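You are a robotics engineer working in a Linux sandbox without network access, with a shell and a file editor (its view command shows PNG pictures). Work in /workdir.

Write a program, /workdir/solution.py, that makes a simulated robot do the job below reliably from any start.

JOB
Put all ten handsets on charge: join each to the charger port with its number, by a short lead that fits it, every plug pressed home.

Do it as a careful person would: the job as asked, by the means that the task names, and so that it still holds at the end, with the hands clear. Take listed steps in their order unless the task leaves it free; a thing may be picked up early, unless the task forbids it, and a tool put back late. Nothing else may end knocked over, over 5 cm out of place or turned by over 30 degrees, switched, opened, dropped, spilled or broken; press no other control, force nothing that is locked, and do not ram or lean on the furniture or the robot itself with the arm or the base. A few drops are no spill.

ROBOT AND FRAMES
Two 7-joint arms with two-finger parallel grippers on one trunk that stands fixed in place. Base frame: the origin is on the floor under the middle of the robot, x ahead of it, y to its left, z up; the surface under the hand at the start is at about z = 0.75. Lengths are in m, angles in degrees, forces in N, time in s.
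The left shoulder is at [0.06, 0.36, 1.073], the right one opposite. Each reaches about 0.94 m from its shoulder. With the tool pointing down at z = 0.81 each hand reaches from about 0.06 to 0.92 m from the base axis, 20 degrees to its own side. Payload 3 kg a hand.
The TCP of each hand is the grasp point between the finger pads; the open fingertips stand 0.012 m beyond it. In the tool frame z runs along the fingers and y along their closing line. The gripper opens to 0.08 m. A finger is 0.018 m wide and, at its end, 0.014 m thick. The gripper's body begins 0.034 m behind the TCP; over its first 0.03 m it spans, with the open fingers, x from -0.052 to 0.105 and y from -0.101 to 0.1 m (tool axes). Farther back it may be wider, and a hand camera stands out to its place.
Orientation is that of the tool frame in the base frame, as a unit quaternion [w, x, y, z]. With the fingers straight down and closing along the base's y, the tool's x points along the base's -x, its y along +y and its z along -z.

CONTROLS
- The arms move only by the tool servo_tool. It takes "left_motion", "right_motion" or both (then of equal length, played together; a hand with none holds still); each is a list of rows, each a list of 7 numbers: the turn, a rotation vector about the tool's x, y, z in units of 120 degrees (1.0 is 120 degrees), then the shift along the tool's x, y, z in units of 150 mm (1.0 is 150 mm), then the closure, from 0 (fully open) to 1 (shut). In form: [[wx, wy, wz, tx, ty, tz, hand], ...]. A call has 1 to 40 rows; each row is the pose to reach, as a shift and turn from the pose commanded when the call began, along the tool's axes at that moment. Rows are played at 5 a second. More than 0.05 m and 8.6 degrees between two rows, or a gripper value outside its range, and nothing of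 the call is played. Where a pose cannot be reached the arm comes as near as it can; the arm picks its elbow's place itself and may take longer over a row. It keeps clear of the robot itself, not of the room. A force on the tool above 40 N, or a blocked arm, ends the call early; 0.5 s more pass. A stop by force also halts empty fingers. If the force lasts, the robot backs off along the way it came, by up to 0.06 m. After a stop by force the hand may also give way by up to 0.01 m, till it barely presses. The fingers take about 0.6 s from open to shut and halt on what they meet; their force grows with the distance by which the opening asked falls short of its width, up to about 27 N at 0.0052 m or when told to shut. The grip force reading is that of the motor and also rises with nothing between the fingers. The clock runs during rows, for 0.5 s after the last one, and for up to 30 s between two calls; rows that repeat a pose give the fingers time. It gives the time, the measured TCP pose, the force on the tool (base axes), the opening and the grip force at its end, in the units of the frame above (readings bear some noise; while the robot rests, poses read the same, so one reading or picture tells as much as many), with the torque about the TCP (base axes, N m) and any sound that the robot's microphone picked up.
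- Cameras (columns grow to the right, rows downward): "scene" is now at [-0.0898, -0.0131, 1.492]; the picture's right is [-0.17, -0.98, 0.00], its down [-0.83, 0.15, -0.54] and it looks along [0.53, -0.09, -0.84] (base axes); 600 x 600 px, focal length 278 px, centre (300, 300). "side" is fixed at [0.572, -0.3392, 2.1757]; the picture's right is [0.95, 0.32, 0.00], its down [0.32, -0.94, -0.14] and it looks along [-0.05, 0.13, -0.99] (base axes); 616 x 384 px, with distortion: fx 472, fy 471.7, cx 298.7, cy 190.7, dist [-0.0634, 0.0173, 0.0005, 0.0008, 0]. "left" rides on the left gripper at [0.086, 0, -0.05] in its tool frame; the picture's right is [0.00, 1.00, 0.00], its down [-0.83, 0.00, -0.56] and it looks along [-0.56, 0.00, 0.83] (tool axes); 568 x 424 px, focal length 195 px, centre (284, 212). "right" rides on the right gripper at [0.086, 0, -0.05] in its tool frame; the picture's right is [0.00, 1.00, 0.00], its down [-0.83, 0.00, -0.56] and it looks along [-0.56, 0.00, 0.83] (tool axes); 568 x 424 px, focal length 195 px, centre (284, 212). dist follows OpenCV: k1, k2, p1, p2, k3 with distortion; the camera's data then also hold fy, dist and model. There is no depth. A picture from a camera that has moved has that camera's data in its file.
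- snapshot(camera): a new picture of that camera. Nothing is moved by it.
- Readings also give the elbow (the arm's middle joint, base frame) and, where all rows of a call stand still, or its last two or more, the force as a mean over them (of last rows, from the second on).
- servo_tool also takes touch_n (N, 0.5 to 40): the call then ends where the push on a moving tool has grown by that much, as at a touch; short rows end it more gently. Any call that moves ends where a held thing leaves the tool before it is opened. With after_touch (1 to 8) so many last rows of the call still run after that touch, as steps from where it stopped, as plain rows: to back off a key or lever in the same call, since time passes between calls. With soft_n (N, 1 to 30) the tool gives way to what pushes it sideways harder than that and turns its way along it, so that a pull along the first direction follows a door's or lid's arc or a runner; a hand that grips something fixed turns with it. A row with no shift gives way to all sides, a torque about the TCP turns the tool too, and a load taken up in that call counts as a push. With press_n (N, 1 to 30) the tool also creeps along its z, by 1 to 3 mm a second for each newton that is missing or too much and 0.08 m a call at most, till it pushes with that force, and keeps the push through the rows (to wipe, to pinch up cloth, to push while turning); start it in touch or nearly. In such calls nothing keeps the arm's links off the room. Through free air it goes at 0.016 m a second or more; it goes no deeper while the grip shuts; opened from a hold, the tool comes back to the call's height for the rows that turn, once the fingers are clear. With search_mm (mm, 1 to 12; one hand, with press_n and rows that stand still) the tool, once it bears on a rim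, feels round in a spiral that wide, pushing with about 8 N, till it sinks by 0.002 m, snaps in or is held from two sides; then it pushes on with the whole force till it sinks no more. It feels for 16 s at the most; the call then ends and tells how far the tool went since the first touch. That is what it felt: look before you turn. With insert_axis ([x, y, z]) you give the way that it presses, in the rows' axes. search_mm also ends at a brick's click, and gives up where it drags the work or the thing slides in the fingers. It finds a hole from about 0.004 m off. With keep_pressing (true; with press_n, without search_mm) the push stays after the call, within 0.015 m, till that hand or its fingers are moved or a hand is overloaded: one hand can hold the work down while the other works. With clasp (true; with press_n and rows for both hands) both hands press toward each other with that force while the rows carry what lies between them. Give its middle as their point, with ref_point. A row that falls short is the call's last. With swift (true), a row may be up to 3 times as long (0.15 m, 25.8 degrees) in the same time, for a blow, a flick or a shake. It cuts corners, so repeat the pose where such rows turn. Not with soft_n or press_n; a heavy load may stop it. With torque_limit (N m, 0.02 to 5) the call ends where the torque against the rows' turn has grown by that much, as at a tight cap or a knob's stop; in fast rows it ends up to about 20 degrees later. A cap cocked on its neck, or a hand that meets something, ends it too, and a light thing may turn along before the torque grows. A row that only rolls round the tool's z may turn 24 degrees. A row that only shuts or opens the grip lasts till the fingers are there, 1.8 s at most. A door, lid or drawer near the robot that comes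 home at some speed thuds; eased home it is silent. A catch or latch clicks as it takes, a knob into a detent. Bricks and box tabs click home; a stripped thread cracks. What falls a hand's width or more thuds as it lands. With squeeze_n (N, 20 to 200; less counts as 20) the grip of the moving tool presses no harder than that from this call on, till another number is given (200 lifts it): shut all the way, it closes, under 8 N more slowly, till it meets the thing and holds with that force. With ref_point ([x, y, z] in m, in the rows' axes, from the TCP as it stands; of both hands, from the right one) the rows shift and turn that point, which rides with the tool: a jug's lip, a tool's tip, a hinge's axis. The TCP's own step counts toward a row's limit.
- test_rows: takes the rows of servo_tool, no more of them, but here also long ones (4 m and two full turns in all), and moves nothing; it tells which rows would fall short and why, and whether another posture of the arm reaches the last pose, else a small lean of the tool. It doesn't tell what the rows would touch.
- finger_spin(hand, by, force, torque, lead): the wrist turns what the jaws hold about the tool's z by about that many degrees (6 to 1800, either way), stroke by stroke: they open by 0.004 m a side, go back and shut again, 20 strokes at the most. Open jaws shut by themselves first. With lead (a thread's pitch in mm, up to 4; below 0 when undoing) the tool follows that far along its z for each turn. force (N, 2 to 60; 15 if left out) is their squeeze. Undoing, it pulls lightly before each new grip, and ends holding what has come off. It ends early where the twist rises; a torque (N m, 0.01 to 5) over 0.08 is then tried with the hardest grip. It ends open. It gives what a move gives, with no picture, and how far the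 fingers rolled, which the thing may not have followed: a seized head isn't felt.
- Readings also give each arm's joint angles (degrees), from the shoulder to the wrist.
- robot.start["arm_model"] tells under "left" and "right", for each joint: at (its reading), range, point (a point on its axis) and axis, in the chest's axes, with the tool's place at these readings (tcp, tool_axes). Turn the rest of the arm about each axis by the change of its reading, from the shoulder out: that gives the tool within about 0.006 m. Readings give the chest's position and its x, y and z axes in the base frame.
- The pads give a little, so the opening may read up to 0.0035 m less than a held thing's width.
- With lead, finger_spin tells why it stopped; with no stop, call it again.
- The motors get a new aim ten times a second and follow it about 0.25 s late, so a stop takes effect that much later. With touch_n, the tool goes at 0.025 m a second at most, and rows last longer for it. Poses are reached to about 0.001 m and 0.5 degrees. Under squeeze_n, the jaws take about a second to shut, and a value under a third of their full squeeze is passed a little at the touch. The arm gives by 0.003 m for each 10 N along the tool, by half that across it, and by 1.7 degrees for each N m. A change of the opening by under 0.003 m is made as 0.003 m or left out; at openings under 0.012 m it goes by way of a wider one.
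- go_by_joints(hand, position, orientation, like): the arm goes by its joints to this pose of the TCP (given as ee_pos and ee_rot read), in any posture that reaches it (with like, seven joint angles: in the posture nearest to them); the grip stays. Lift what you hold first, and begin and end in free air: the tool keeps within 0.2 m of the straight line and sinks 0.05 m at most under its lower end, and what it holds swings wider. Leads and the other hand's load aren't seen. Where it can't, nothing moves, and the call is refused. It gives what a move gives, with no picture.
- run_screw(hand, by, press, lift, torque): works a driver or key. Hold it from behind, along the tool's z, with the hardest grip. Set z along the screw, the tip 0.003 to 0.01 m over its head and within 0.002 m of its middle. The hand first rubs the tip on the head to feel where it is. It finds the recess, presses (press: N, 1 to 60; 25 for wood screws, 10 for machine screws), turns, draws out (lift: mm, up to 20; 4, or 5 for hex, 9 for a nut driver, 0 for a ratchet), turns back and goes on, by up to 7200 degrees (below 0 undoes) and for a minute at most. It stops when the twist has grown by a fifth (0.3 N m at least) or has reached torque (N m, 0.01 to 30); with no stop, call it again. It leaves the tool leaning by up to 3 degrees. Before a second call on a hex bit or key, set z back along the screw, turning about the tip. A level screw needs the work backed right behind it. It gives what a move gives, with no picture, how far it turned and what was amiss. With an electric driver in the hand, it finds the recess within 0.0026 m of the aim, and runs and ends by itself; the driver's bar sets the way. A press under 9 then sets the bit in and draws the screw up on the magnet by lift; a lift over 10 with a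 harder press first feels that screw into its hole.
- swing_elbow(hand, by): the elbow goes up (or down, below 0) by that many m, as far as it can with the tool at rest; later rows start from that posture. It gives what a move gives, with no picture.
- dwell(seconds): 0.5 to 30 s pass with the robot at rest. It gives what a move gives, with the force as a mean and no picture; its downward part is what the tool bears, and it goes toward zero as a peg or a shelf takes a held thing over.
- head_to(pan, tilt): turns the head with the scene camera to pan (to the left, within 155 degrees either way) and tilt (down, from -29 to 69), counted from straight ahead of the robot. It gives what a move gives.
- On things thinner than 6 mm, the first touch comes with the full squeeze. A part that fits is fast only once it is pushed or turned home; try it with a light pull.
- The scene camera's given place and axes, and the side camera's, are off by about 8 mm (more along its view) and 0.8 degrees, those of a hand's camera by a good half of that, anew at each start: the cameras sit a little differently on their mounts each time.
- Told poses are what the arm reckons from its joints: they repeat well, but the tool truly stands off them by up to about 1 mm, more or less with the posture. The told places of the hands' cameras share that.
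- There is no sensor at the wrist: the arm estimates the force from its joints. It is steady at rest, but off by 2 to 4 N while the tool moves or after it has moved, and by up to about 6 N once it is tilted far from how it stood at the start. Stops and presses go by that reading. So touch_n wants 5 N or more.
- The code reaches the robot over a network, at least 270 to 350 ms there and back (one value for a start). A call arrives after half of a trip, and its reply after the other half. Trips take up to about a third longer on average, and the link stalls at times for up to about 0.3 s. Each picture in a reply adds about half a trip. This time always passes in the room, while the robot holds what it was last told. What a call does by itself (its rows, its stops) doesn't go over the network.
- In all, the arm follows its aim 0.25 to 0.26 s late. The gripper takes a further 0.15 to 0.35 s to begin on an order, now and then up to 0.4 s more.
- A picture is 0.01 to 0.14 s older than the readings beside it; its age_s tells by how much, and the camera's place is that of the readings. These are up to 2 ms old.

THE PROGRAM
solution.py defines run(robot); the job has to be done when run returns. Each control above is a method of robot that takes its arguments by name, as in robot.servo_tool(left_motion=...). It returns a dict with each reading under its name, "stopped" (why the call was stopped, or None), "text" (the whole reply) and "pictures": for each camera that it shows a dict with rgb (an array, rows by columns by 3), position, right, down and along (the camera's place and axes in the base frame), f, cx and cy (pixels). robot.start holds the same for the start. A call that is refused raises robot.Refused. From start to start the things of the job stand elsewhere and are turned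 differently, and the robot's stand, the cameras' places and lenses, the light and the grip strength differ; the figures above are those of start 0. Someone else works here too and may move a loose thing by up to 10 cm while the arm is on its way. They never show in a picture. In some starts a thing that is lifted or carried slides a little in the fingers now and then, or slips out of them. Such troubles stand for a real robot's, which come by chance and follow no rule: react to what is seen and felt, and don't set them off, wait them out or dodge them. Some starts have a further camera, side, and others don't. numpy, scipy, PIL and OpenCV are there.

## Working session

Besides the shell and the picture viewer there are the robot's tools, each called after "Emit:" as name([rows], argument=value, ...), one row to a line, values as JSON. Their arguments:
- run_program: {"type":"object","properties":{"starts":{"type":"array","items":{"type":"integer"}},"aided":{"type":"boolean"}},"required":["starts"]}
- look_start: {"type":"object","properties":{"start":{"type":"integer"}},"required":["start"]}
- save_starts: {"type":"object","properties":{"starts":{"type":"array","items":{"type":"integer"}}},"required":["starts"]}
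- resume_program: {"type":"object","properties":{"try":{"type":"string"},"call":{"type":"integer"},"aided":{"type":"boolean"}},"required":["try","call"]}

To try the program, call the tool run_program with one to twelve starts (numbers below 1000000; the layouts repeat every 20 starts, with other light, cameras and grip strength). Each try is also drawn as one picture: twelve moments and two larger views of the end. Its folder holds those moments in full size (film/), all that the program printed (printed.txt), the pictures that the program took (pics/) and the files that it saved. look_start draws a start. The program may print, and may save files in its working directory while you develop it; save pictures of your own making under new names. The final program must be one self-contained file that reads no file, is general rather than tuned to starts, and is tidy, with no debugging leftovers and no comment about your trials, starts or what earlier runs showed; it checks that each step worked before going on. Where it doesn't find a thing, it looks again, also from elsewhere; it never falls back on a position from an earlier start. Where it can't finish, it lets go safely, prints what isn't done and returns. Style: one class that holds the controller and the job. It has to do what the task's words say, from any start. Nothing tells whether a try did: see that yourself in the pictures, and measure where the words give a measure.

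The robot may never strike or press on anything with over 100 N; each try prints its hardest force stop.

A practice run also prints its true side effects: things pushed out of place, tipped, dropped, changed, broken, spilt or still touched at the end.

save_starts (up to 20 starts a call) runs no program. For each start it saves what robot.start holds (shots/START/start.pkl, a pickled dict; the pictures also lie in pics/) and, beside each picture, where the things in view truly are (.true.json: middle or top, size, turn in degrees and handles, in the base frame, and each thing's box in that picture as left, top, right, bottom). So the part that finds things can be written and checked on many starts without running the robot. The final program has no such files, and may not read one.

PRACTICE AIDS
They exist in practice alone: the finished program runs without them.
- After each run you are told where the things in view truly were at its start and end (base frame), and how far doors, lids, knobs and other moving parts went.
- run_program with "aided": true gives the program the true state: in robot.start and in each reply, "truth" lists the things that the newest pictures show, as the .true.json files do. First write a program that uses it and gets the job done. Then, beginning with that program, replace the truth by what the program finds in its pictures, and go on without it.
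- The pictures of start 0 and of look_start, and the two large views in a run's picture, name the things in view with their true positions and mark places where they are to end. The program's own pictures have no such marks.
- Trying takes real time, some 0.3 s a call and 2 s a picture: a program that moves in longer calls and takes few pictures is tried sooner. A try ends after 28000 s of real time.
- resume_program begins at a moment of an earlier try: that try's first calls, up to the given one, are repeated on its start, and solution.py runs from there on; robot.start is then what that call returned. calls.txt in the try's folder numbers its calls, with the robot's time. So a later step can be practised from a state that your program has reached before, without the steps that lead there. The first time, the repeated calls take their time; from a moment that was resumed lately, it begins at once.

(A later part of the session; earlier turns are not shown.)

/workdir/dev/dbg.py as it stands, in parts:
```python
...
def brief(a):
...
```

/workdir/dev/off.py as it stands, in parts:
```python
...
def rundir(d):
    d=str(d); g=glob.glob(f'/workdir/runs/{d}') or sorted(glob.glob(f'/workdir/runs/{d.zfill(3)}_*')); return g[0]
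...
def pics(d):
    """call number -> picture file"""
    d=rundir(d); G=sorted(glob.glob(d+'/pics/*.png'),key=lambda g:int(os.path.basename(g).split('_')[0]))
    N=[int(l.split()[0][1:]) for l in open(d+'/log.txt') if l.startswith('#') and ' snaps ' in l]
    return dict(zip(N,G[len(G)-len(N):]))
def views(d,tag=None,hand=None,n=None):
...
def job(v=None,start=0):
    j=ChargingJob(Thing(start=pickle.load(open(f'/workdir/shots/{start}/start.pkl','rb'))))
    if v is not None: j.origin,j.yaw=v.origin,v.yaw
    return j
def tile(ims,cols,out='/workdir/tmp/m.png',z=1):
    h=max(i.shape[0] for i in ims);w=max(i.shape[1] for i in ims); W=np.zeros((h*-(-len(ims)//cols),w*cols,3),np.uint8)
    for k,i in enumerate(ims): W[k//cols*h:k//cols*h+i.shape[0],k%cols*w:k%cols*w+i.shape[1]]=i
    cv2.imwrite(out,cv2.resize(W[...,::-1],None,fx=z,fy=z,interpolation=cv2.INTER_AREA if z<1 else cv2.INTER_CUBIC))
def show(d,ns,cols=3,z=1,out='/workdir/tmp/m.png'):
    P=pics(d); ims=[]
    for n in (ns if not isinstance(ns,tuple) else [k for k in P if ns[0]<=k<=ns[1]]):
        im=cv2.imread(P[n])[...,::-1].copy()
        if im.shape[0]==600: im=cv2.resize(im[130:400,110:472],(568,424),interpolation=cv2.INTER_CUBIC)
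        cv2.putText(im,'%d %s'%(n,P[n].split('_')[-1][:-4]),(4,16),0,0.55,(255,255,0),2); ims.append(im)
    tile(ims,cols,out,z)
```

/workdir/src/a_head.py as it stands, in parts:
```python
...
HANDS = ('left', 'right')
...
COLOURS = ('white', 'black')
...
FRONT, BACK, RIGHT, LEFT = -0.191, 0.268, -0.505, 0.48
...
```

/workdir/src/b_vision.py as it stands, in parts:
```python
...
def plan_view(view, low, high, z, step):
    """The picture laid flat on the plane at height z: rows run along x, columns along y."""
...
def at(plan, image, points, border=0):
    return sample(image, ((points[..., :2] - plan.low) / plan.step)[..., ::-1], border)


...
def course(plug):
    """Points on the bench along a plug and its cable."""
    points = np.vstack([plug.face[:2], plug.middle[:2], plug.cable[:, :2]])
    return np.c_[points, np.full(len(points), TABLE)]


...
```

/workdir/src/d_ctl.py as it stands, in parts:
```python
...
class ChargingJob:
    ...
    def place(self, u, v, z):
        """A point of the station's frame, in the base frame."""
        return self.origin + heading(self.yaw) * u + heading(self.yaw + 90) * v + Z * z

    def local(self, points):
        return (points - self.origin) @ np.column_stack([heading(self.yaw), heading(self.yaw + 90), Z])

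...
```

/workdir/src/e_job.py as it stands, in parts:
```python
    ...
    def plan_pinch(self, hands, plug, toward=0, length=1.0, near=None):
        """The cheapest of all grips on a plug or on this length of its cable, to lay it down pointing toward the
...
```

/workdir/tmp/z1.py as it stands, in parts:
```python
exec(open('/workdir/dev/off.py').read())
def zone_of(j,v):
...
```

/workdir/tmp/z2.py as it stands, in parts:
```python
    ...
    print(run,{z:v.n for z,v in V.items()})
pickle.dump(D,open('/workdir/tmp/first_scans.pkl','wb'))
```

```bash
cd /workdir; cat > tmp/z3.py <<'E'
exec(open('/workdir/dev/off.py').read())
D=pickle.load(open('/workdir/tmp/first_scans.pkl','rb'))
def cover(plug):
    pts=course(plug)[1:]; n=len(pts)
    fine=np.column_stack([np.interp(np.arange(0,n-1,0.2),np.arange(n),c) for c in pts.T]) if n>1 else pts
    own=COLOURS.index(plug.colour)
    m=at(plug.plan,plug.plan.marks,fine)
    d=m[:,1-own]-m[:,own]
    return d.max(),fine[d.argmax()],m[d.argmax()]
ims=[]
for run,(o,yaw,Z_,N) in D.items():
    for z,P in Z_.items():
        for p in P:
            d,pt,m=cover(p)
            if d>0.12:
                print(len(ims),run,z,brief(p),round(d,2),m)
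                im=p.plan.rgb.copy(); im=cv2.copyMakeBorder(im,60,60,60,60,cv2.BORDER_CONSTANT)
                r,c=((pt[:2]-p.plan.low)/0.001).astype(int)+60
                im=cv2.resize(im[r-50:r+50,c-50:c+50],None,fx=2,fy=2,interpolation=cv2.INTER_CUBIC)
                for q in p.cable:
                    a,b=(q[:2]-pt[:2])/0.001*2+100; cv2.circle(im,(int(b),int(a)),1,(0,200,0),-1)
                cv2.putText(im,'%d %s %.2f'%(len(ims),p.colour[0],d),(4,14),0,0.5,(255,0,0),2); ims.append(im)
tile(ims,9)
E
python3 tmp/z3.py | cut -c1-120
```

```text
0 021_start1 right front <w white 0.81 (0.3202,-0.4154) 55 c24> 0.8 [0.    0.803 1.   ]
1 021_start4 right back <w wide 0.93 (0.5271,-0.4437) 114 c45> 1.0 [0. 1. 1.]
2 021_start4 right back <w white 0.89 (0.5613,-0.4239) 117 c45> 1.0 [0. 1. 1.]
3 021_start4 right back <b wide 0.86 (0.6170,-0.4190) 83 c45> 1.0 [1. 0. 1.]
4 021_start6 right back <b wide 0.85 (0.6244,-0.4275) 68 c45> 1.0 [1. 0. 1.]
5 021_start6 right back <w wide 0.83 (0.6135,-0.3457) 68 c45> 1.0 [0. 1. 1.]
6 021_start8 right front <w white 0.89 (0.5069,-0.4270) 73 c45> 0.91 [0.     0.9088 1.    ]
7 021_start8 right front <w wide 0.80 (0.4671,-0.4132) 73 c45> 1.0 [0. 1. 1.]
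8 021_start10 right front <w white 0.87 (0.3540,-0.3137) 81 c45> 1.0 [0. 1. 1.]
9 021_start10 right front <w wide 0.79 (0.3120,-0.3080) 82 c45> 1.0 [0. 1. 1.]
10 021_start11 right front <w wide 0.77 (0.3588,-0.5036) 127 c45> 0.79 [0.     0.7885 0.7925]
11 021_start11 right front <w white 0.77 (0.4032,-0.4929) 125 c45> 0.78 [0.     0.7786 0.7812]
12 021_start11 right front <b wide 0.74 (0.4543,-0.4996) 94 c32> 1.0 [1. 0. 1.]
13 021_start11 left back <b black edge 0.86 (0.6533,-0.0295) 260 c45> 1.0 [1. 0. 1.]
14 021_start11 left back <b wide 0.84 (0.6126,-0.0233) 260 c45> 1.0 [1. 0. 1.]
15 021_start14 right back <w white 0.78 (0.5898,-0.4158) 111 c45> 0.78 [0.     0.7779 1.    ]
16 021_start15 left back <b wide 0.83 (0.5300,0.1058) 253 c45> 1.0 [1. 0. 1.]
17 021_start15 left back <b black 0.81 (0.5702,0.0939) 253 c45> 1.0 [1. 0. 1.]
18 021_start16 right back <w wide 0.82 (0.6160,-0.3353) 65 c45> 1.0 [0. 1. 1.]
19 021_start16 right back <w white 0.79 (0.6542,-0.3528) 66 c45> 1.0 [0.     0.9974 1.    ]
20 021_start16 right front <w wide 0.87 (0.3622,-0.4553) 74 c45> 1.0 [0. 1. 1.]
21 021_start16 right front <w white 0.87 (0.4027,-0.4671) 74 c45> 0.96 [0.     0.9615 0.9615]
22 021_start16 right front <w white edge 0.67 (0.3493,-0.4992) 73 c45> 0.92 [0.     0.9234 0.9234]
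23 021_start17 right back <b black edge 0.76 (0.6526,-0.3621) 72 c34> 1.0 [1. 0. 1.]
24 021_start17 right front <b wide 0.88 (0.3136,-0.3280) 107 c45> 1.0 [1. 0. 1.]
25 021_start17 right front <b black 0.87 (0.3535,-0.3145) 107 c45> 1.0 [1. 0. 1.]
26 021_start17 left back <b wide 0.88 (0.6088,0.0315) 276 c45> 1.0 [1. 0. 1.]
27 021_start17 left back <b black edge 0.87 (0.6504,0.0370) 276 c45> 1.0 [1. 0. 1.]
28 021_start18 right back <w white edge 0.83 (0.6298,-0.3904) 116 c45> 1.0 [0. 1. 1.]
29 026_start13 right front <w white 0.85 (0.4137,-0.3587) 89 c45> 1.0 [0. 1. 1.]
30 026_start13 right front <w wide 0.79 (0.3712,-0.3580) 90 c45> 1.0 [0. 1. 1.]
31 026_start13 right back <w wide 0.87 (0.6651,-0.4636) 81 c45> 1.0 [0. 1. 1.]
32 026_start13 right back <w white 0.82 (0.7069,-0.4697) 81 c45> 1.0 [0. 1. 1.]
33 026_start7 left back <w wide 0.87 (0.5176,0.1972) 262 c20> 1.0 [0. 1. 1.]
34 026_start7 left back <w white 0.74 (0.5593,0.1919) 262 c22> 1.0 [0. 1. 1.]
35 026_start7 right front <b wide 0.82 (0.4495,-0.3978) 90 c45> 1.0 [1. 0. 1.]
36 026_start7 right front <b black edge 0.79 (0.4902,-0.3996) 90 c45> 1.0 [1. 0. 1.]
37 022_start2 right front <w wide 0.91 (0.4069,-0.3885) 120 c45> 1.0 [0. 1. 1.]
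38 022_start2 right front <w white 0.90 (0.4437,-0.3694) 117 c45> 1.0 [0. 1. 1.]
39 022_start2 right front <b wide 0.88 (0.5093,-0.4004) 86 c45> 1.0 [1. 0. 1.]
40 022_start2 right front <b black edge 0.74 (0.5436,-0.3934) 87 c45> 1.0 [1. 0. 1.]
41 022_start2 right back <w wide 0.93 (0.5803,-0.3605) 101 c45> 1.0 [0. 1. 1.]
42 022_start2 right back <b black edge 0.92 (0.7139,-0.3807) 70 c45> 1.0 [1. 0. 1.]
43 022_start2 right back <w white 0.91 (0.6136,-0.3686) 103 c45> 1.0 [0. 1. 1.]
44 022_start2 right back <b wide 0.88 (0.6770,-0.3727) 71 c45> 1.0 [1. 0. 1.]
45 019_start12 right front <b black edge 0.85 (0.5782,-0.4402) 105 c18> 1.0 [1. 0. 1.]
46 019_start12 right front <b wide 0.75 (0.5513,-0.4515) 105 c29> 1.0 [1. 0. 1.]
47 019_start12 left back <b wide 0.89 (0.6195,0.1803) 263 c45> 1.0 [1. 0. 1.]
48 019_start12 right back <b black 0.78 (0.5806,-0.4416) 105 c42> 1.0 [1. 0. 1.]
49 019_start3 right front <w wide 0.89 (0.3605,-0.4181) 99 c45> 1.0 [0.     0.9978 0.9978]
50 019_start3 right front <w white 0.87 (0.4002,-0.4132) 96 c45> 1.0 [0. 1. 1.]
51 019_start3 left back <b wide 0.88 (0.6056,0.0104) 289 c45> 1.0 [1. 0. 1.]
52 019_start3 left back <b black edge 0.86 (0.6442,0.0261) 289 c45> 1.0 [1. 0. 1.]
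53 019_start3 right back <w white 0.88 (0.5849,-0.4589) 110 c45> 0.94 [0.     0.9436 1.    ]
54 019_start5 left back <w wide 0.83 (0.6157,0.1070) 270 c45> 1.0 [0. 1. 1.]
```

View /workdir/tmp/m.png

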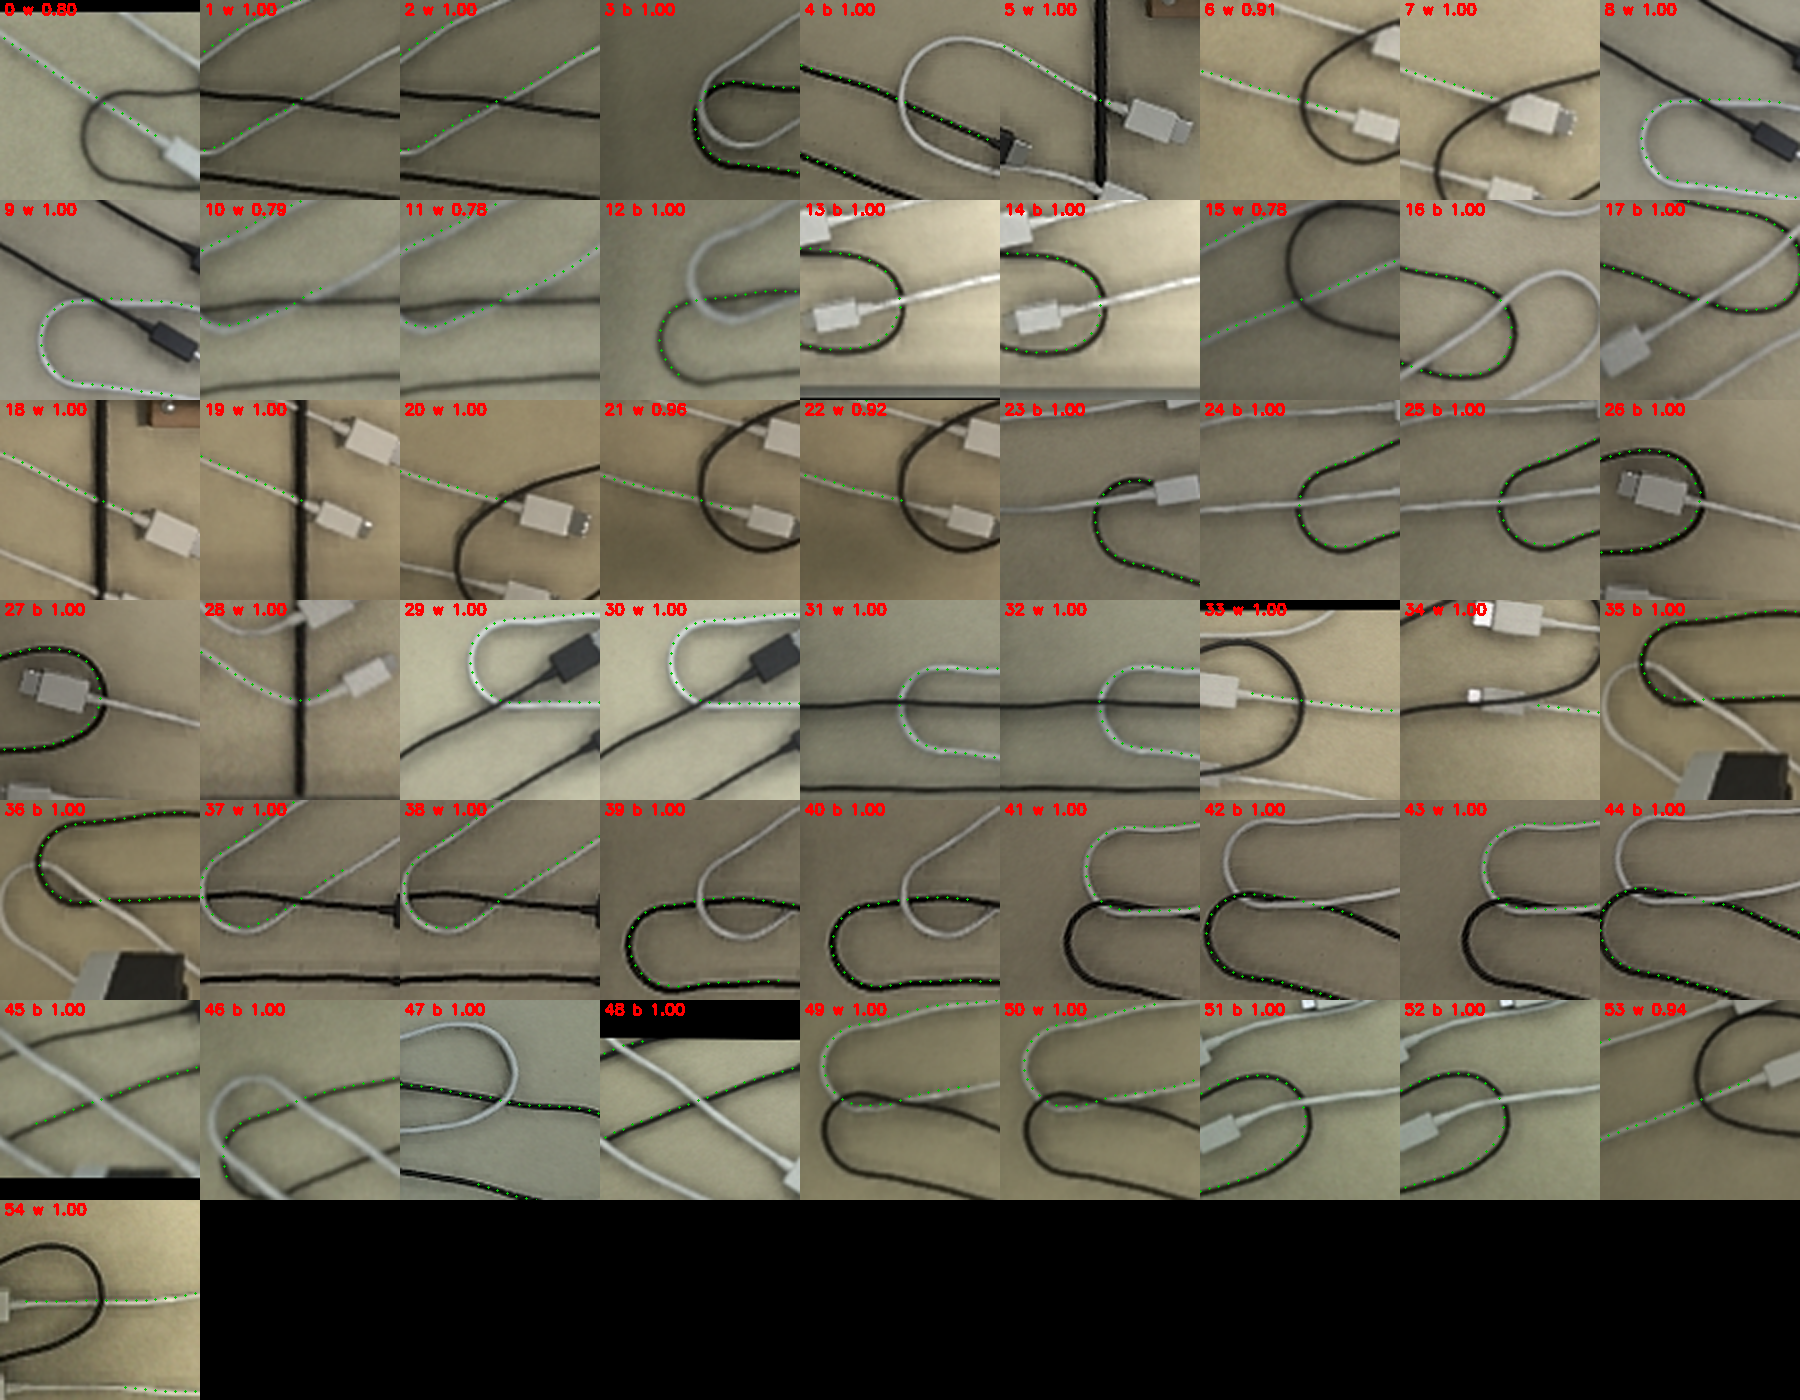

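```bash
cd /workdir; python3 - <<'E'
exec(open('/workdir/dev/off.py').read())
ims=[]
for run,n0 in [('021_start1',55),('021_start10',55),('021_start11',55),('021_start16',53),('021_start17',53),('021_start18',56),('021_start6',53),('019_start1',197),('019_start12',178),('019_start12',308),('019_start3',355),('019_start3',396)]:
    P=pics(run); ks=[int(f[-8:-4]) for f in sorted(glob.glob(rundir(run)+'/v*.pkl'))]
    k=[k for k in ks if k>n0][0]; v=views(run,n=k)[0]; j=job(v,int(run.split('start')[1]))
    im=plan_view(v,j.place(FRONT-0.03,-0.25,0),j.place(0.03,0.38,0),0.754,0.001).rgb
    cv2.putText(im,'%s %d'%(run,k),(4,14),0,0.5,(255,0,0),2); ims.append(im)
tile(ims,3)
E
```

```text
(no output)
```

View /workdir/tmp/m.png

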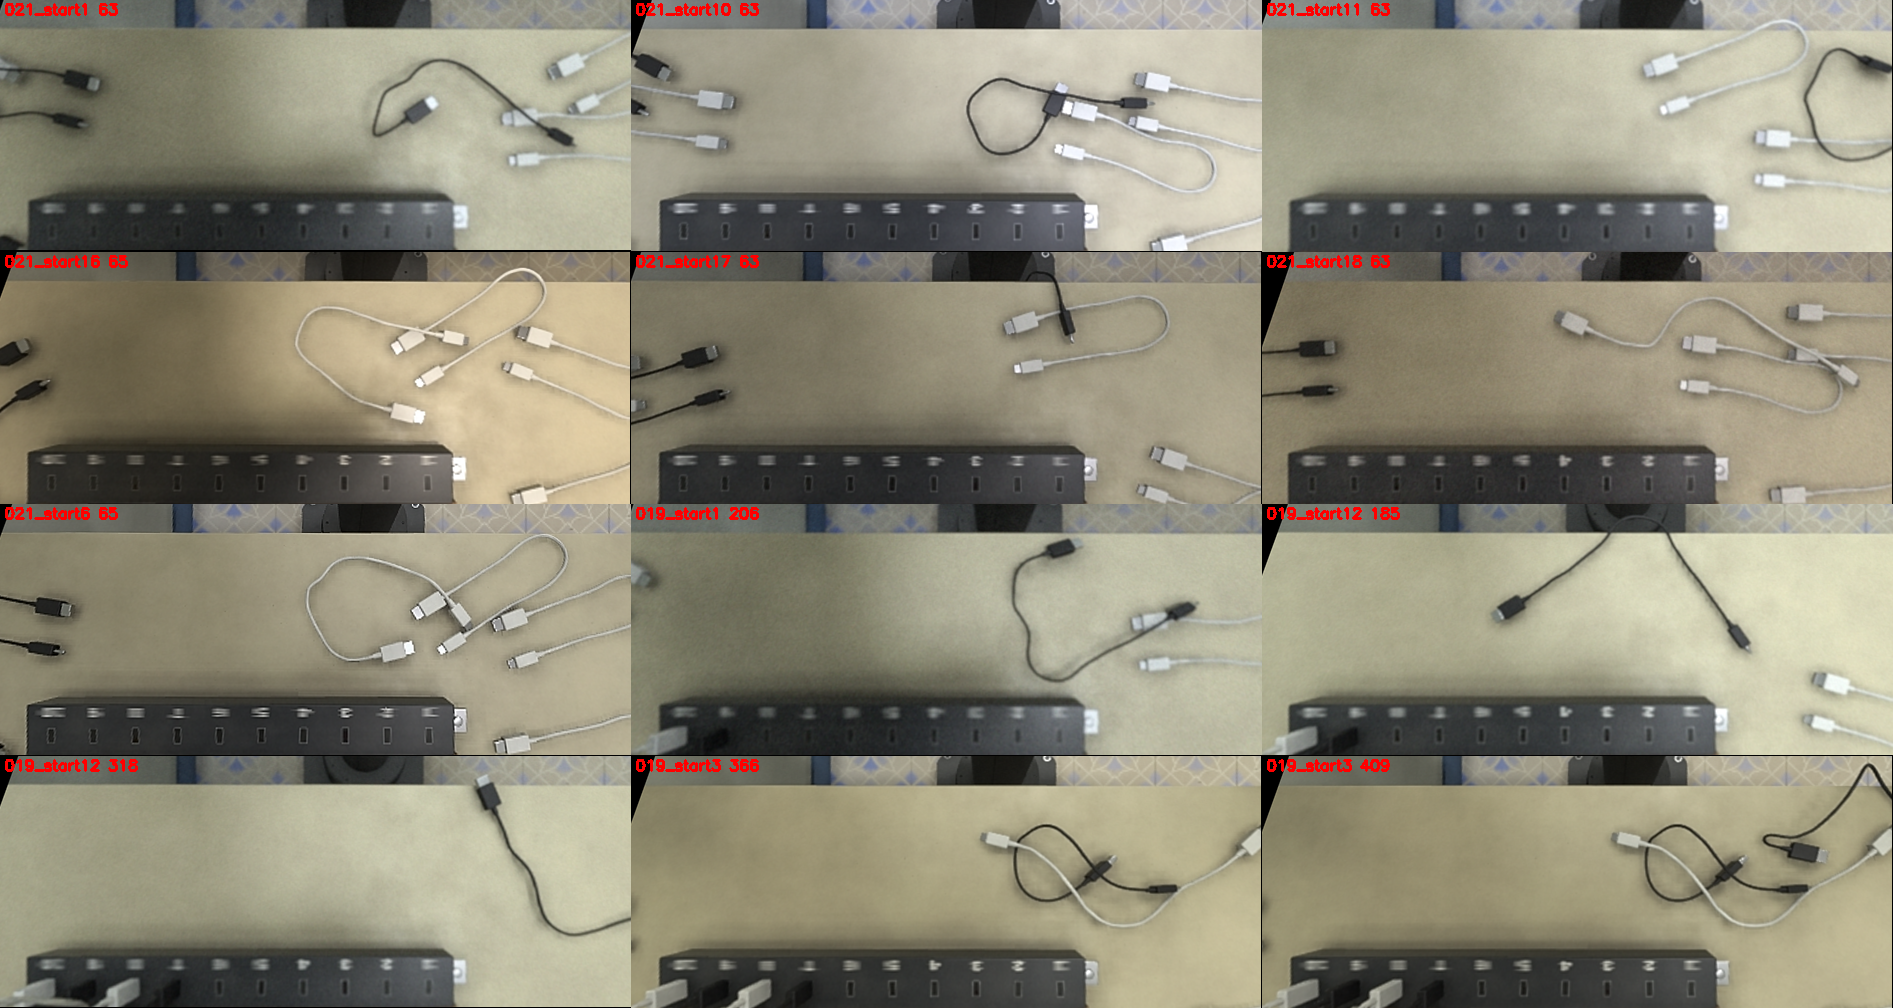

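```bash
cd /workdir; cat > tmp/z4.py <<'E'
exec(open('/workdir/dev/off.py').read())
D=pickle.load(open('/workdir/tmp/first_scans.pkl','rb'))
for run,(o,yaw,Z_,N) in D.items():
    j=job(None,int(run.split('start')[1])); j.origin,j.yaw=o,yaw; seen=[]; out=[]
    for z,P in Z_.items():
        for p in P:
            if p.kind!='wide' or any(np.linalg.norm(p.middle-q.middle)<0.01 for q in seen): continue
            seen.append(p); t=time.time()
            c,h,g=j.plan_pinch(HANDS,p,-1)
            j.misgiving=lambda *a:0; c0,h0,g0=j.plan_pinch(HANDS,p,-1,0); del j.misgiving
            u,v,_=j.local(p.middle)
            if c>3 : out.append('%s(%.2f,%.2f,%d) %s%.1f/%.1f'%(p.colour[0],u,v,p.yaw,'CABLE' if g and g.half<0.004 else '',c,c0))
    print(run[4:],'%.2f'%o[0],len(seen),'; '.join(out))
E
time python3 tmp/z4.py
```

```text
start1 0.43 10 b(0.20,-0.27,90) CABLE11.0/inf; b(0.18,0.19,246) CABLE11.7/inf
start4 0.43 11 b(0.18,-0.28,83) CABLE9.2/inf; b(-0.10,-0.23,100) CABLE5.0/1.6; w(0.20,0.23,270) CABLE8.5/inf
start6 0.43 11 b(0.19,-0.29,68) CABLE4.0/5.6; w(0.18,-0.20,68) CABLE3.8/inf; w(-0.07,-0.32,95) CABLE4.1/1.3; w(-0.10,0.26,290) CABLE3.8/0.3; w(0.19,0.25,268) CABLE9.4/inf
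start8 0.53 12 b(0.20,-0.17,94) CABLE12.3/inf; w(-0.07,-0.27,73) 3.2/0.0; w(0.20,0.25,270) CABLE9.9/inf
start10 0.43 11 b(0.16,-0.22,92) CABLE4.9/2.6; b(-0.12,-0.25,60) 7.8/1.9; b(-0.16,-0.23,61) 4.2/1.9; w(0.17,0.24,265) 3.8/3.8
start11 0.43 11 b(0.17,-0.17,83) CABLE4.5/inf; b(-0.15,-0.31,106) 3.5/3.5; w(0.18,0.28,281) CABLE4.5/inf; b(0.18,0.19,260) CABLE11.5/inf
start14 0.43 12 b(0.18,-0.21,79) CABLE4.1/inf; b(-0.08,-0.21,56) 4.1/2.0; w(0.17,0.34,279) CABLE8.2/3.1
start15 0.43 10 b(0.19,-0.30,100) 5.1/5.1
start16 0.43 12 b(0.18,-0.35,90) 4.4/4.4; w(0.18,-0.19,65) CABLE3.9/inf; w(-0.07,-0.31,74) CABLE4.8/3.3; w(-0.14,0.29,251) CABLE3.4/0.3; w(0.19,0.27,272) CABLE8.3/inf
start17 0.43 10 b(0.18,-0.20,73) CABLE5.0/inf; w(-0.11,-0.26,95) CABLE5.3/1.6; b(0.18,0.20,276) CABLE8.9/inf; w(0.18,0.32,255) 7.2/3.2
start18 0.43 12 w(0.17,-0.22,115) CABLE3.9/inf; b(0.19,-0.30,71) CABLE4.6/5.3; w(0.18,0.17,246) CABLE13.5/inf
start13 0.53 10 b(-0.14,-0.26,120) CABLE3.5/0.7; b(0.13,-0.34,92) CABLE4.2/0.0; w(0.19,0.28,250) 4.1/4.1
start7 0.43 11 w(0.09,0.36,262) CABLE5.0/0.0; b(0.17,-0.19,63) CABLE4.5/inf; b(0.21,-0.22,64) CABLE5.8/6.9
start2 0.48 10 w(-0.14,0.26,288) CABLE3.8/0.3; b(0.03,-0.31,86) 4.3/0.5; w(0.10,-0.27,101) CABLE3.4/1.6; b(0.19,-0.28,71) CABLE5.3/6.3; b(0.17,0.18,284) CABLE4.0/inf; w(0.20,0.28,288) CABLE5.4/4.8
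start12 0.53 10 b(0.02,-0.31,105) CABLE3.1/0.2; b(0.09,0.35,263) CABLE5.6/0.0; w(0.19,0.30,238) 3.1/3.1; b(0.19,-0.29,101) 4.4/4.4
start3 0.43 13 w(0.12,0.26,294) CABLE3.9/1.1; b(0.17,0.18,289) CABLE11.4/inf; w(0.12,-0.33,110) 3.3/0.0; b(0.21,-0.24,60) 6.1/6.0; b(0.17,-0.22,59) CABLE3.8/inf
start5 0.43 11 w(-0.05,0.31,274) CABLE3.5/0.2; b(0.19,0.19,275) CABLE5.9/inf; w(0.18,0.27,270) CABLE9.7/6.9; w(0.12,-0.29,102) CABLE3.9/1.0; b(0.19,-0.16,86) CABLE5.8/inf; w(0.16,-0.28,101) 4.9/3.0
start0 0.48 11 w(-0.07,0.31,295) 3.1/0.3; b(0.19,-0.30,77) 5.4/5.4
real	1m49.912s
user	1m49.356s
sys	0m0.614s
```

```bash
cd /workdir; for s in 7 10; do echo == $s; dev/lg.sh 026_start$s 100 | cut -c1-220; done
```

```text
== 7
26 wide [<slot 9>]
41 fetch [<b wide 0.85 (0.539,0.101) 288 c45> right]
57 pick [right <b wide 0.89 (0.307,-0.062) 281 c23> w152
68 !!! hand_over the plug was not taken over
71 set_down [right <slot 9>]
80 wide [<slot 9>]
84 fetch [<b black 0.69 (0.305,0.203) 78 c45> right]
107 fetch [<b black 0.83 (0.297,-0.064) 239 c45> right]
137 fetch [<b wide 0.86 (0.304,-0.402) 59 c19> right]
156 pick [right <b wide 0.89 (0.300,-0.035) 242 c23> w150 w073 [799.8+]
181 pick [left <b black 0.85 (0.309,-0.157) 91 c25> w099 w101 [895.6+]
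204 wide [<slot 10>]
208 pick [right <w wide 0.78 (0.280,0.014) 220 c27> w150 w070 [801.0+]
233 pick [left <w white 0.85 (0.341,-0.179) 75 c45> w108 w110 [926.1+]
256 wide [<slot 7>]
263 fetch [<b black edge 0.72 (0.306,-0.310) 245 c7> right]
   #270  p=[0.3133, -0.2967, 0.8373] w=0.0348 F=[-2.7, 0.0, -0.1]  heard: pop
286 fetch [<b black edge 0.89 (0.306,-0.138) 43 c30> right]
308 pick [right <b wide 0.85 (0.305,0.019) 221 c45>
314 !!! pick the plug does not lie squarely in the fingers
319 wide [<slot 7>]
323 pick [right <b wide 0.80 (0.302,0.025) 214 c45>
329 !!! pick the plug does not lie squarely in the fingers
334 wide [<slot 7>]
338 pick [right <b wide 0.77 (0.299,0.031) 206 c5>
344 !!! pick the plug does not lie squarely in the fingers
349 wide [<slot 7>]
356 fetch [<b wide 0.83 (0.449,-0.397) 90 c45> right]
372 pick [right <b wide 0.90 (0.300,-0.036) 245 c45> w152 w070 [806.5+]
397 pick [left <b black 0.85 (0.312,-0.072) 88 c44> w099 w101 [894.6+]
419 wide [<slot 8>]
428 fetch [<w wide 0.78 (0.283,0.081) 278 c45> right]
443 fetch [<w wide 0.90 (0.329,-0.065) 293 c45> right]
462 pick [right <w wide 0.91 (0.307,-0.039) 279 c22> w152 w073 [802.1+]
487 pick [left <w white 0.88 (0.319,-0.071) 97 c45> w110 w112 [927.8 1,3,-3] [R924.2+]
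511 wide [<slot 5>]
515 pick [right <b wide 0.70 (0.355,0.023) 171 c45>
521 !!! pick the plug does not lie squarely in the fingers
526 wide [<slot 5>]
530 fetch [<b black edge 0.81 (0.302,-0.217) 195 c45> right]
552 fetch [<b wide 0.74 (0.367,-0.248) 41 c45> right]
574 fetch [<b wide 0.89 (0.610,-0.333) 63 c45> right]
585 fetch [<b wide 0.82 (0.363,-0.339) 90 c4> right]
605 pick [right <b wide 0.89 (0.313,-0.041) 342 c45> w152 w073 [799.9+]
631 pick [left <b black 0.83 (0.337,-0.054) 173 c37> w099 w099 [903.9 5,2,-3] [R901.4] [902.2 -2,-5,0] [901.9 7,2,-3] [R900.8] [897.0 6,-2,0] [901.8 4,-0,-2] [R900.9] [894.2 -3,-6,0]
678 !!! press_home the plug did not go home
679 set_down [right <slot 5>]
698 lay_anew [<slot 5> -0.090]
   #703  p=[0.3381, 0.0249, 1.1073] w=0.0079 F=[-2.5, -0.1, -2.7]  heard: pop [797.8+]
713 lay_out [<slot 5> <b black 0.81 (0.359,-0.080) 286 c3>]
== 10
26 wide [<slot 9>]
41 pick [right <b wide 0.86 (0.549,0.161) 294 c45> w152 w074 [800.7+]
68 pick [left <b black 0.85 (0.340,-0.121) 87 c43> w120 w122 [898.4+]
91 wide [<slot 10>]
97 pick [right <w wide 0.79 (0.289,0.108) 257 c45> w152 w073 [802.2+]
125 pick [left <w white 0.79 (0.328,-0.169) 88 c44> w109 w112 [927.8+]
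148 wide [<slot 7>]
163 fetch [<b wide 0.84 (0.282,-0.372) 61 c11> right]
168 !!! look_closely the left hand fell short of its aim
172 wide [<slot 7>]
179 fetch [<b wide 0.81 (0.282,-0.373) 61 c11> right]
184 !!! look_closely the left hand fell short of its aim
188 wide [<slot 7>]
195 fetch [<b wide 0.82 (0.458,-0.418) 79 c45> right]
212 pick [right <b wide 0.90 (0.299,-0.035) 236 c22> w152 w073 [805.6+]
237 pick [left <b black 0.82 (0.317,-0.074) 90 c43> w101 w101 [896.7+]
259 wide [<slot 8>]
265 fetch [<w wide 0.80 (0.311,-0.307) 82 c45> right]
286 pick [right <w wide 0.86 (0.304,-0.031) 250 c45> w152 w072 [803.7+]
311 pick [left <w white 0.79 (0.313,-0.114) 90 c42> w109 w111 [927.7+]
332 wide [<slot 5>]
336 fetch [<b wide edge 0.86 (0.370,-0.106) 87 c41> right]
349 fetch [<b black 0.84 (0.309,-0.039) 295 c21> right]
371 fetch [<b wide 0.83 (0.360,0.113) 28 c21> right]
388 fetch [<b wide 0.86 (0.366,-0.071) 11 c20> right]
407 pick [right <b wide 0.90 (0.302,-0.059) 245 c45> w151 w073 [805.2+]
432 pick [left <b black 0.80 (0.316,-0.006) 71 c29> w101 w103 [898.5+]
454 wide [<slot 6>]
466 pick [right <w wide 0.87 (0.319,0.029) 257 c45> w152 w073 [800.9+]
494 pick [left <w white 0.80 (0.342,-0.017) 90 c44> w118 w111 [928.8+]
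516 wide [<slot 2>]
522 fetch [<b wide 0.76 (0.587,-0.363) 91 c45> right]
533 fetch [<b black 0.62 (0.594,-0.461) 15 c23> right]
536 !!! look_closely the plug is not where it was seen
541 wide [<slot 2>]
548 fetch [<b black 0.66 (0.596,-0.460) 15 c23> right]
564 fetch [<b wide 0.79 (0.294,-0.304) 234 c7> right]
585 pick [right <b wide 0.89 (0.303,-0.037) 249 c45> w152 w073 [802.6+]
609 pick [left <b black 0.80 (0.330,0.078) 68 c13>
   #614  p=[0.3311, 0.0786, 0.7702] w=0.0204 F=[0.2, 0.3, 1.5] STOP  7 (left hand): the force on the tool ch
614 !!! pick stopped in row 7 (left hand): the force on the tool changed by as much as was asked; the co
623 pick [left <b black 0.81 (0.322,0.080) 79 c14> w101 w103 [901.1 -8,-0,-3] [R900.0] [900.6 -5,3,-4] [R895.5+]
653 wide [<slot 4>]
663 fetch [<w wide 0.78 (0.457,0.125) 285 c45> right]
679 pick [right <w wide 0.88 (0.303,-0.058) 266 c45> w152 w073 [803.2+]
704 pick [left <w white 0.83 (0.322,0.078) 98 c44> w117 w120 [928.2+]
725 wide [<slot 3>]
737 fetch [<w wide 0.82 (0.598,0.076) 265 c45> right]
753 pick [right <w wide 0.86 (0.305,-0.036) 267 c45> w152 w072 [803.8+]
778 pick [left <w white 0.76 (0.332,0.105) 92 c44> w120 w121 [926.6+]
800 wide [<slot 1>]
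814 fetch [<w wide 0.72 (0.507,-0.449) 124 c45> right]
825 fetch [<w wide 0.87 (0.373,-0.440) 91 c45> right]
840 pick [right <w wide 0.79 (0.306,0.016) 265 c24> w166 w072 [805.2+]
864 lay_out [<slot 1> <w white 0.82 (0.263,0.133) 179 c43>]
882 pick [left <w white 0.83 (0.292,0.058) 152 c42> w112 w112 [926.6+]
```

```bash
cd /workdir; sed -n '/^#54 /,/^#84 /p' runs/026_start7/log.txt | cut -c1-230; python3 - <<'E'
exec(open('/workdir/dev/off.py').read())
P=pics('026_start7'); print([k for k in P if 40<k<140])
show('026_start7',[k for k in P if 41<=k<=140][:12],cols=4,z=0.8)
E
```

```text
#54 t=112.0 r=112 servo right=11 | p=[0.3951, -0.054, 1.0598] w=0.0323 F=[1.2, 0.7, 0.5] q=[-8, -8, 44, 125, 17, 79, 29] 
#55 t=114.3 r=113 go_by hand=right | p=[0.3954, -0.0542, 1.06] w=0.0323 F=[1.3, 0.8, -0.4] q=[30, -6, 8, 125, 13, 77, 32] 
#56 t=115.7 r=114 servo right=3 | p=[0.3952, -0.0535, 0.9441] w=0.0323 F=[1.6, 1.1, -0.3] q=[30, 3, 9, 133, 14, 61, 30] 
#57 t=115.7 r=114 snaps camer=right 
<<<< scan [<b wide 0.89 (0.3079,-0.0622) 281 c23> <w white 0.84 (0.3360,0.0080) 252 c45> <w wide 0.83 (0.2690,0.0907) 271 c18> <w wide 0.83 (0.2962,0.0204) 252 c45> <w white 0.76 (0.3106,0.0910) 269 c18> <b black edge 0.72 (0.3377
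>>> choose_plug [black 1]
<<< choose_plug <b wide 0.89 (0.3079,-0.0622) 281 c23> [None None]
>>> pick [right <b wide 0.89 (0.3079,-0.0622) 281 c23> 1.090]
>>>> look_closely [right <b wide 0.89 (0.3079,-0.0622) 281 c23> <>]
#58 t=122.7 r=119 servo right=17 | p=[0.3075, -0.0643, 1.0586] w=0.0323 F=[-1.0, 1.4, 1.9] q=[45, -28, 5, 149, 2, 59, -54] 
#59 t=124.5 r=120 servo right=5 | p=[0.3081, -0.0649, 0.8389] w=0.0323 F=[1.7, 0.3, 3.0] q=[43, 3, 7, 158, -2, 19, -50] 
#60 t=124.5 r=121 snaps camer=right 
<<<< look_closely <b wide 0.85 (0.3067,-0.0627) 281 c7> [None None]
#61 t=127.2 r=122 servo right=4 | p=[0.3075, -0.0638, 0.783] w=0.0253 F=[1.6, 0.9, -0.8] q=[45, 15, 4, 157, -6, 8, -47] 
#62 t=129.4 r=123 servo touch=14 right=7 | p=[0.3076, -0.0639, 0.7636] w=0.0253 F=[3.1, 2.4, 0.9] q=[46, 19, 2, 156, -7, 6, -46] 
#63 t=130.9 r=125 servo right=1 | p=[0.3074, -0.0641, 0.7628] w=0.0152 F=[2.2, 1.6, 1.2] q=[46, 19, 2, 156, -7, 5, -46] 
<<< pick True [None <held wide face [-0.0016  0.      0.0088] w 0.0152>]
<< take_lead <b wide 0.89 (0.3079,-0.0622) 281 c23> [None <held wide face [-0.0016  0.      0.0088] w 0.0152>]
#64 t=135.8 r=130 servo right=20 | p=[0.3566, -0.0386, 1.0646] w=0.0152 F=[0.7, -0.7, -2.8] q=[63, -30, -21, 158, 51, 28, -89] 
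>> hand_over [right]
#65 t=139.2 r=134 go_by hand=left | p=[0.3978, 0.0488, 1.1398] w=0.0279 F=[-1.0, 0.8, -0.4] q=[52, -34, -7, 157, 42, 14, 16] 
#66 t=141.9 r=138 servo left_=9 | p=[0.3521, -0.0052, 1.0842] w=0.0319 F=[-0.2, -1.1, -0.3] q=[70, -26, -10, 158, 59, -2, 8] 
#67 t=143.4 r=140 servo touch=10 left_=3 | p=[0.3516, -0.0161, 1.076] w=0.0319 F=[-3.3, -0.7, -0.3] q=[76, -23, -14, 156, 62, -4, 6] 
#68 t=145.8 r=144 servo left_=1 | p=[0.3517, -0.0184, 1.0775] w=0.0125 F=[-4.9, -6.6, 7.8] q=[75, -22, -13, 156, 61, -4, 7] 
!!! SETBACK in hand_over the plug was not taken over
> recover [<slot 9>]
#69 t=147.5 r=146 servo left_=1 | p=[0.3519, -0.0188, 1.0772] w=0.0260 F=[-2.4, 1.0, -1.3] q=[74, -22, -12, 156, 61, -4, 7] 
#70 t=149.6 r=150 servo left_=5 | p=[0.3225, 0.0441, 1.1361] w=0.0260 F=[-1.4, -1.4, -0.4] q=[47, -45, 8, 165, 45, 16, 24] 
#71 t=153.1 r=155 go_by hand=left | p=[0.3597, 0.4009, 1.4] w=0.0260 F=[-2.1, 0.0, 0.8] q=[-5, -34, -2, 101, -1, 113, -56] 
>> set_down [right <slot 9>]
#72 t=156.2 r=160 servo right=11 | p=[0.3169, 0.1301, 1.071] w=0.0152 F=[1.0, 0.5, -2.1] q=[50, 1, 13, 117, 0, 62, -18] 
#73 t=159.5 r=165 servo right=12 | p=[0.3158, -0.0501, 0.7866] w=0.0152 F=[2.3, 1.8, -0.3] q=[44, 15, 4, 154, -8, 10, -23] 
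#74 t=161.2 r=168 servo touch=14 right=4 | p=[0.3164, -0.0503, 0.7673] w=0.0152 F=[2.4, 1.1, 0.0] q=[45, 19, 4, 153, -8, 8, -23] 
#75 t=162.5 r=170 servo right=1 | p=[0.3164, -0.0502, 0.7672] w=0.0282 F=[2.4, 0.9, 0.5] q=[45, 19, 4, 153, -8, 8, -23] 
#76 t=164.1 r=172 servo right=1 | p=[0.3164, -0.0502, 0.7672] w=0.0321 F=[2.4, 0.9, 0.5] q=[45, 19, 4, 153, -8, 8, -23] 
#77 t=165.1 r=173 servo right=1 | p=[0.3164, -0.0502, 0.7672] w=0.0321 F=[2.4, 0.9, 0.5] q=[45, 19, 4, 153, -8, 8, -23] 
#78 t=166.9 r=175 servo right=5 | p=[0.3171, -0.0502, 0.8577] w=0.0321 F=[0.8, 1.2, 0.0] q=[40, 1, 10, 156, 0, 23, -29] 
#79 t=168.8 r=176 servo right=5 | p=[0.3172, -0.0505, 1.0603] w=0.0321 F=[0.0, -0.1, -0.5] q=[43, -25, 7, 146, 4, 59, -32] 
#80 t=171.2 r=177 go_by hand=right | p=[0.3597, -0.4001, 1.3998] w=0.0321 F=[1.2, 1.2, -1.6] q=[-5, -34, -2, 101, -1, 113, -56] 
> plug_in_wide [<slot 9>]
>> take_lead [right black]
>>> choose_plug [black 1]
>>>> scan [front 0]
#81 t=174.5 r=181 servo right=11 | p=[0.394, -0.0538, 1.0591] w=0.0321 F=[2.3, 0.3, -0.9] q=[-8, -8, 44, 125, 17, 79, 29] 
#82 t=176.6 r=183 go_by hand=right | p=[0.3944, -0.054, 1.0595] w=0.0321 F=[1.4, 1.5, -0.1] q=[30, -6, 8, 125, 13, 77, 32] 
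#83 t=178.1 r=184 servo right=3 | p=[0.3944, -0.0535, 0.9435] w=0.0321 F=[0.6, -0.6, -1.1] q=[30, 3, 8, 133, 14, 61, 30] 
#84 t=178.1 r=185 snaps camer=right 
[41, 44, 57, 60, 84, 87, 101, 107, 113, 126, 132, 137]
```

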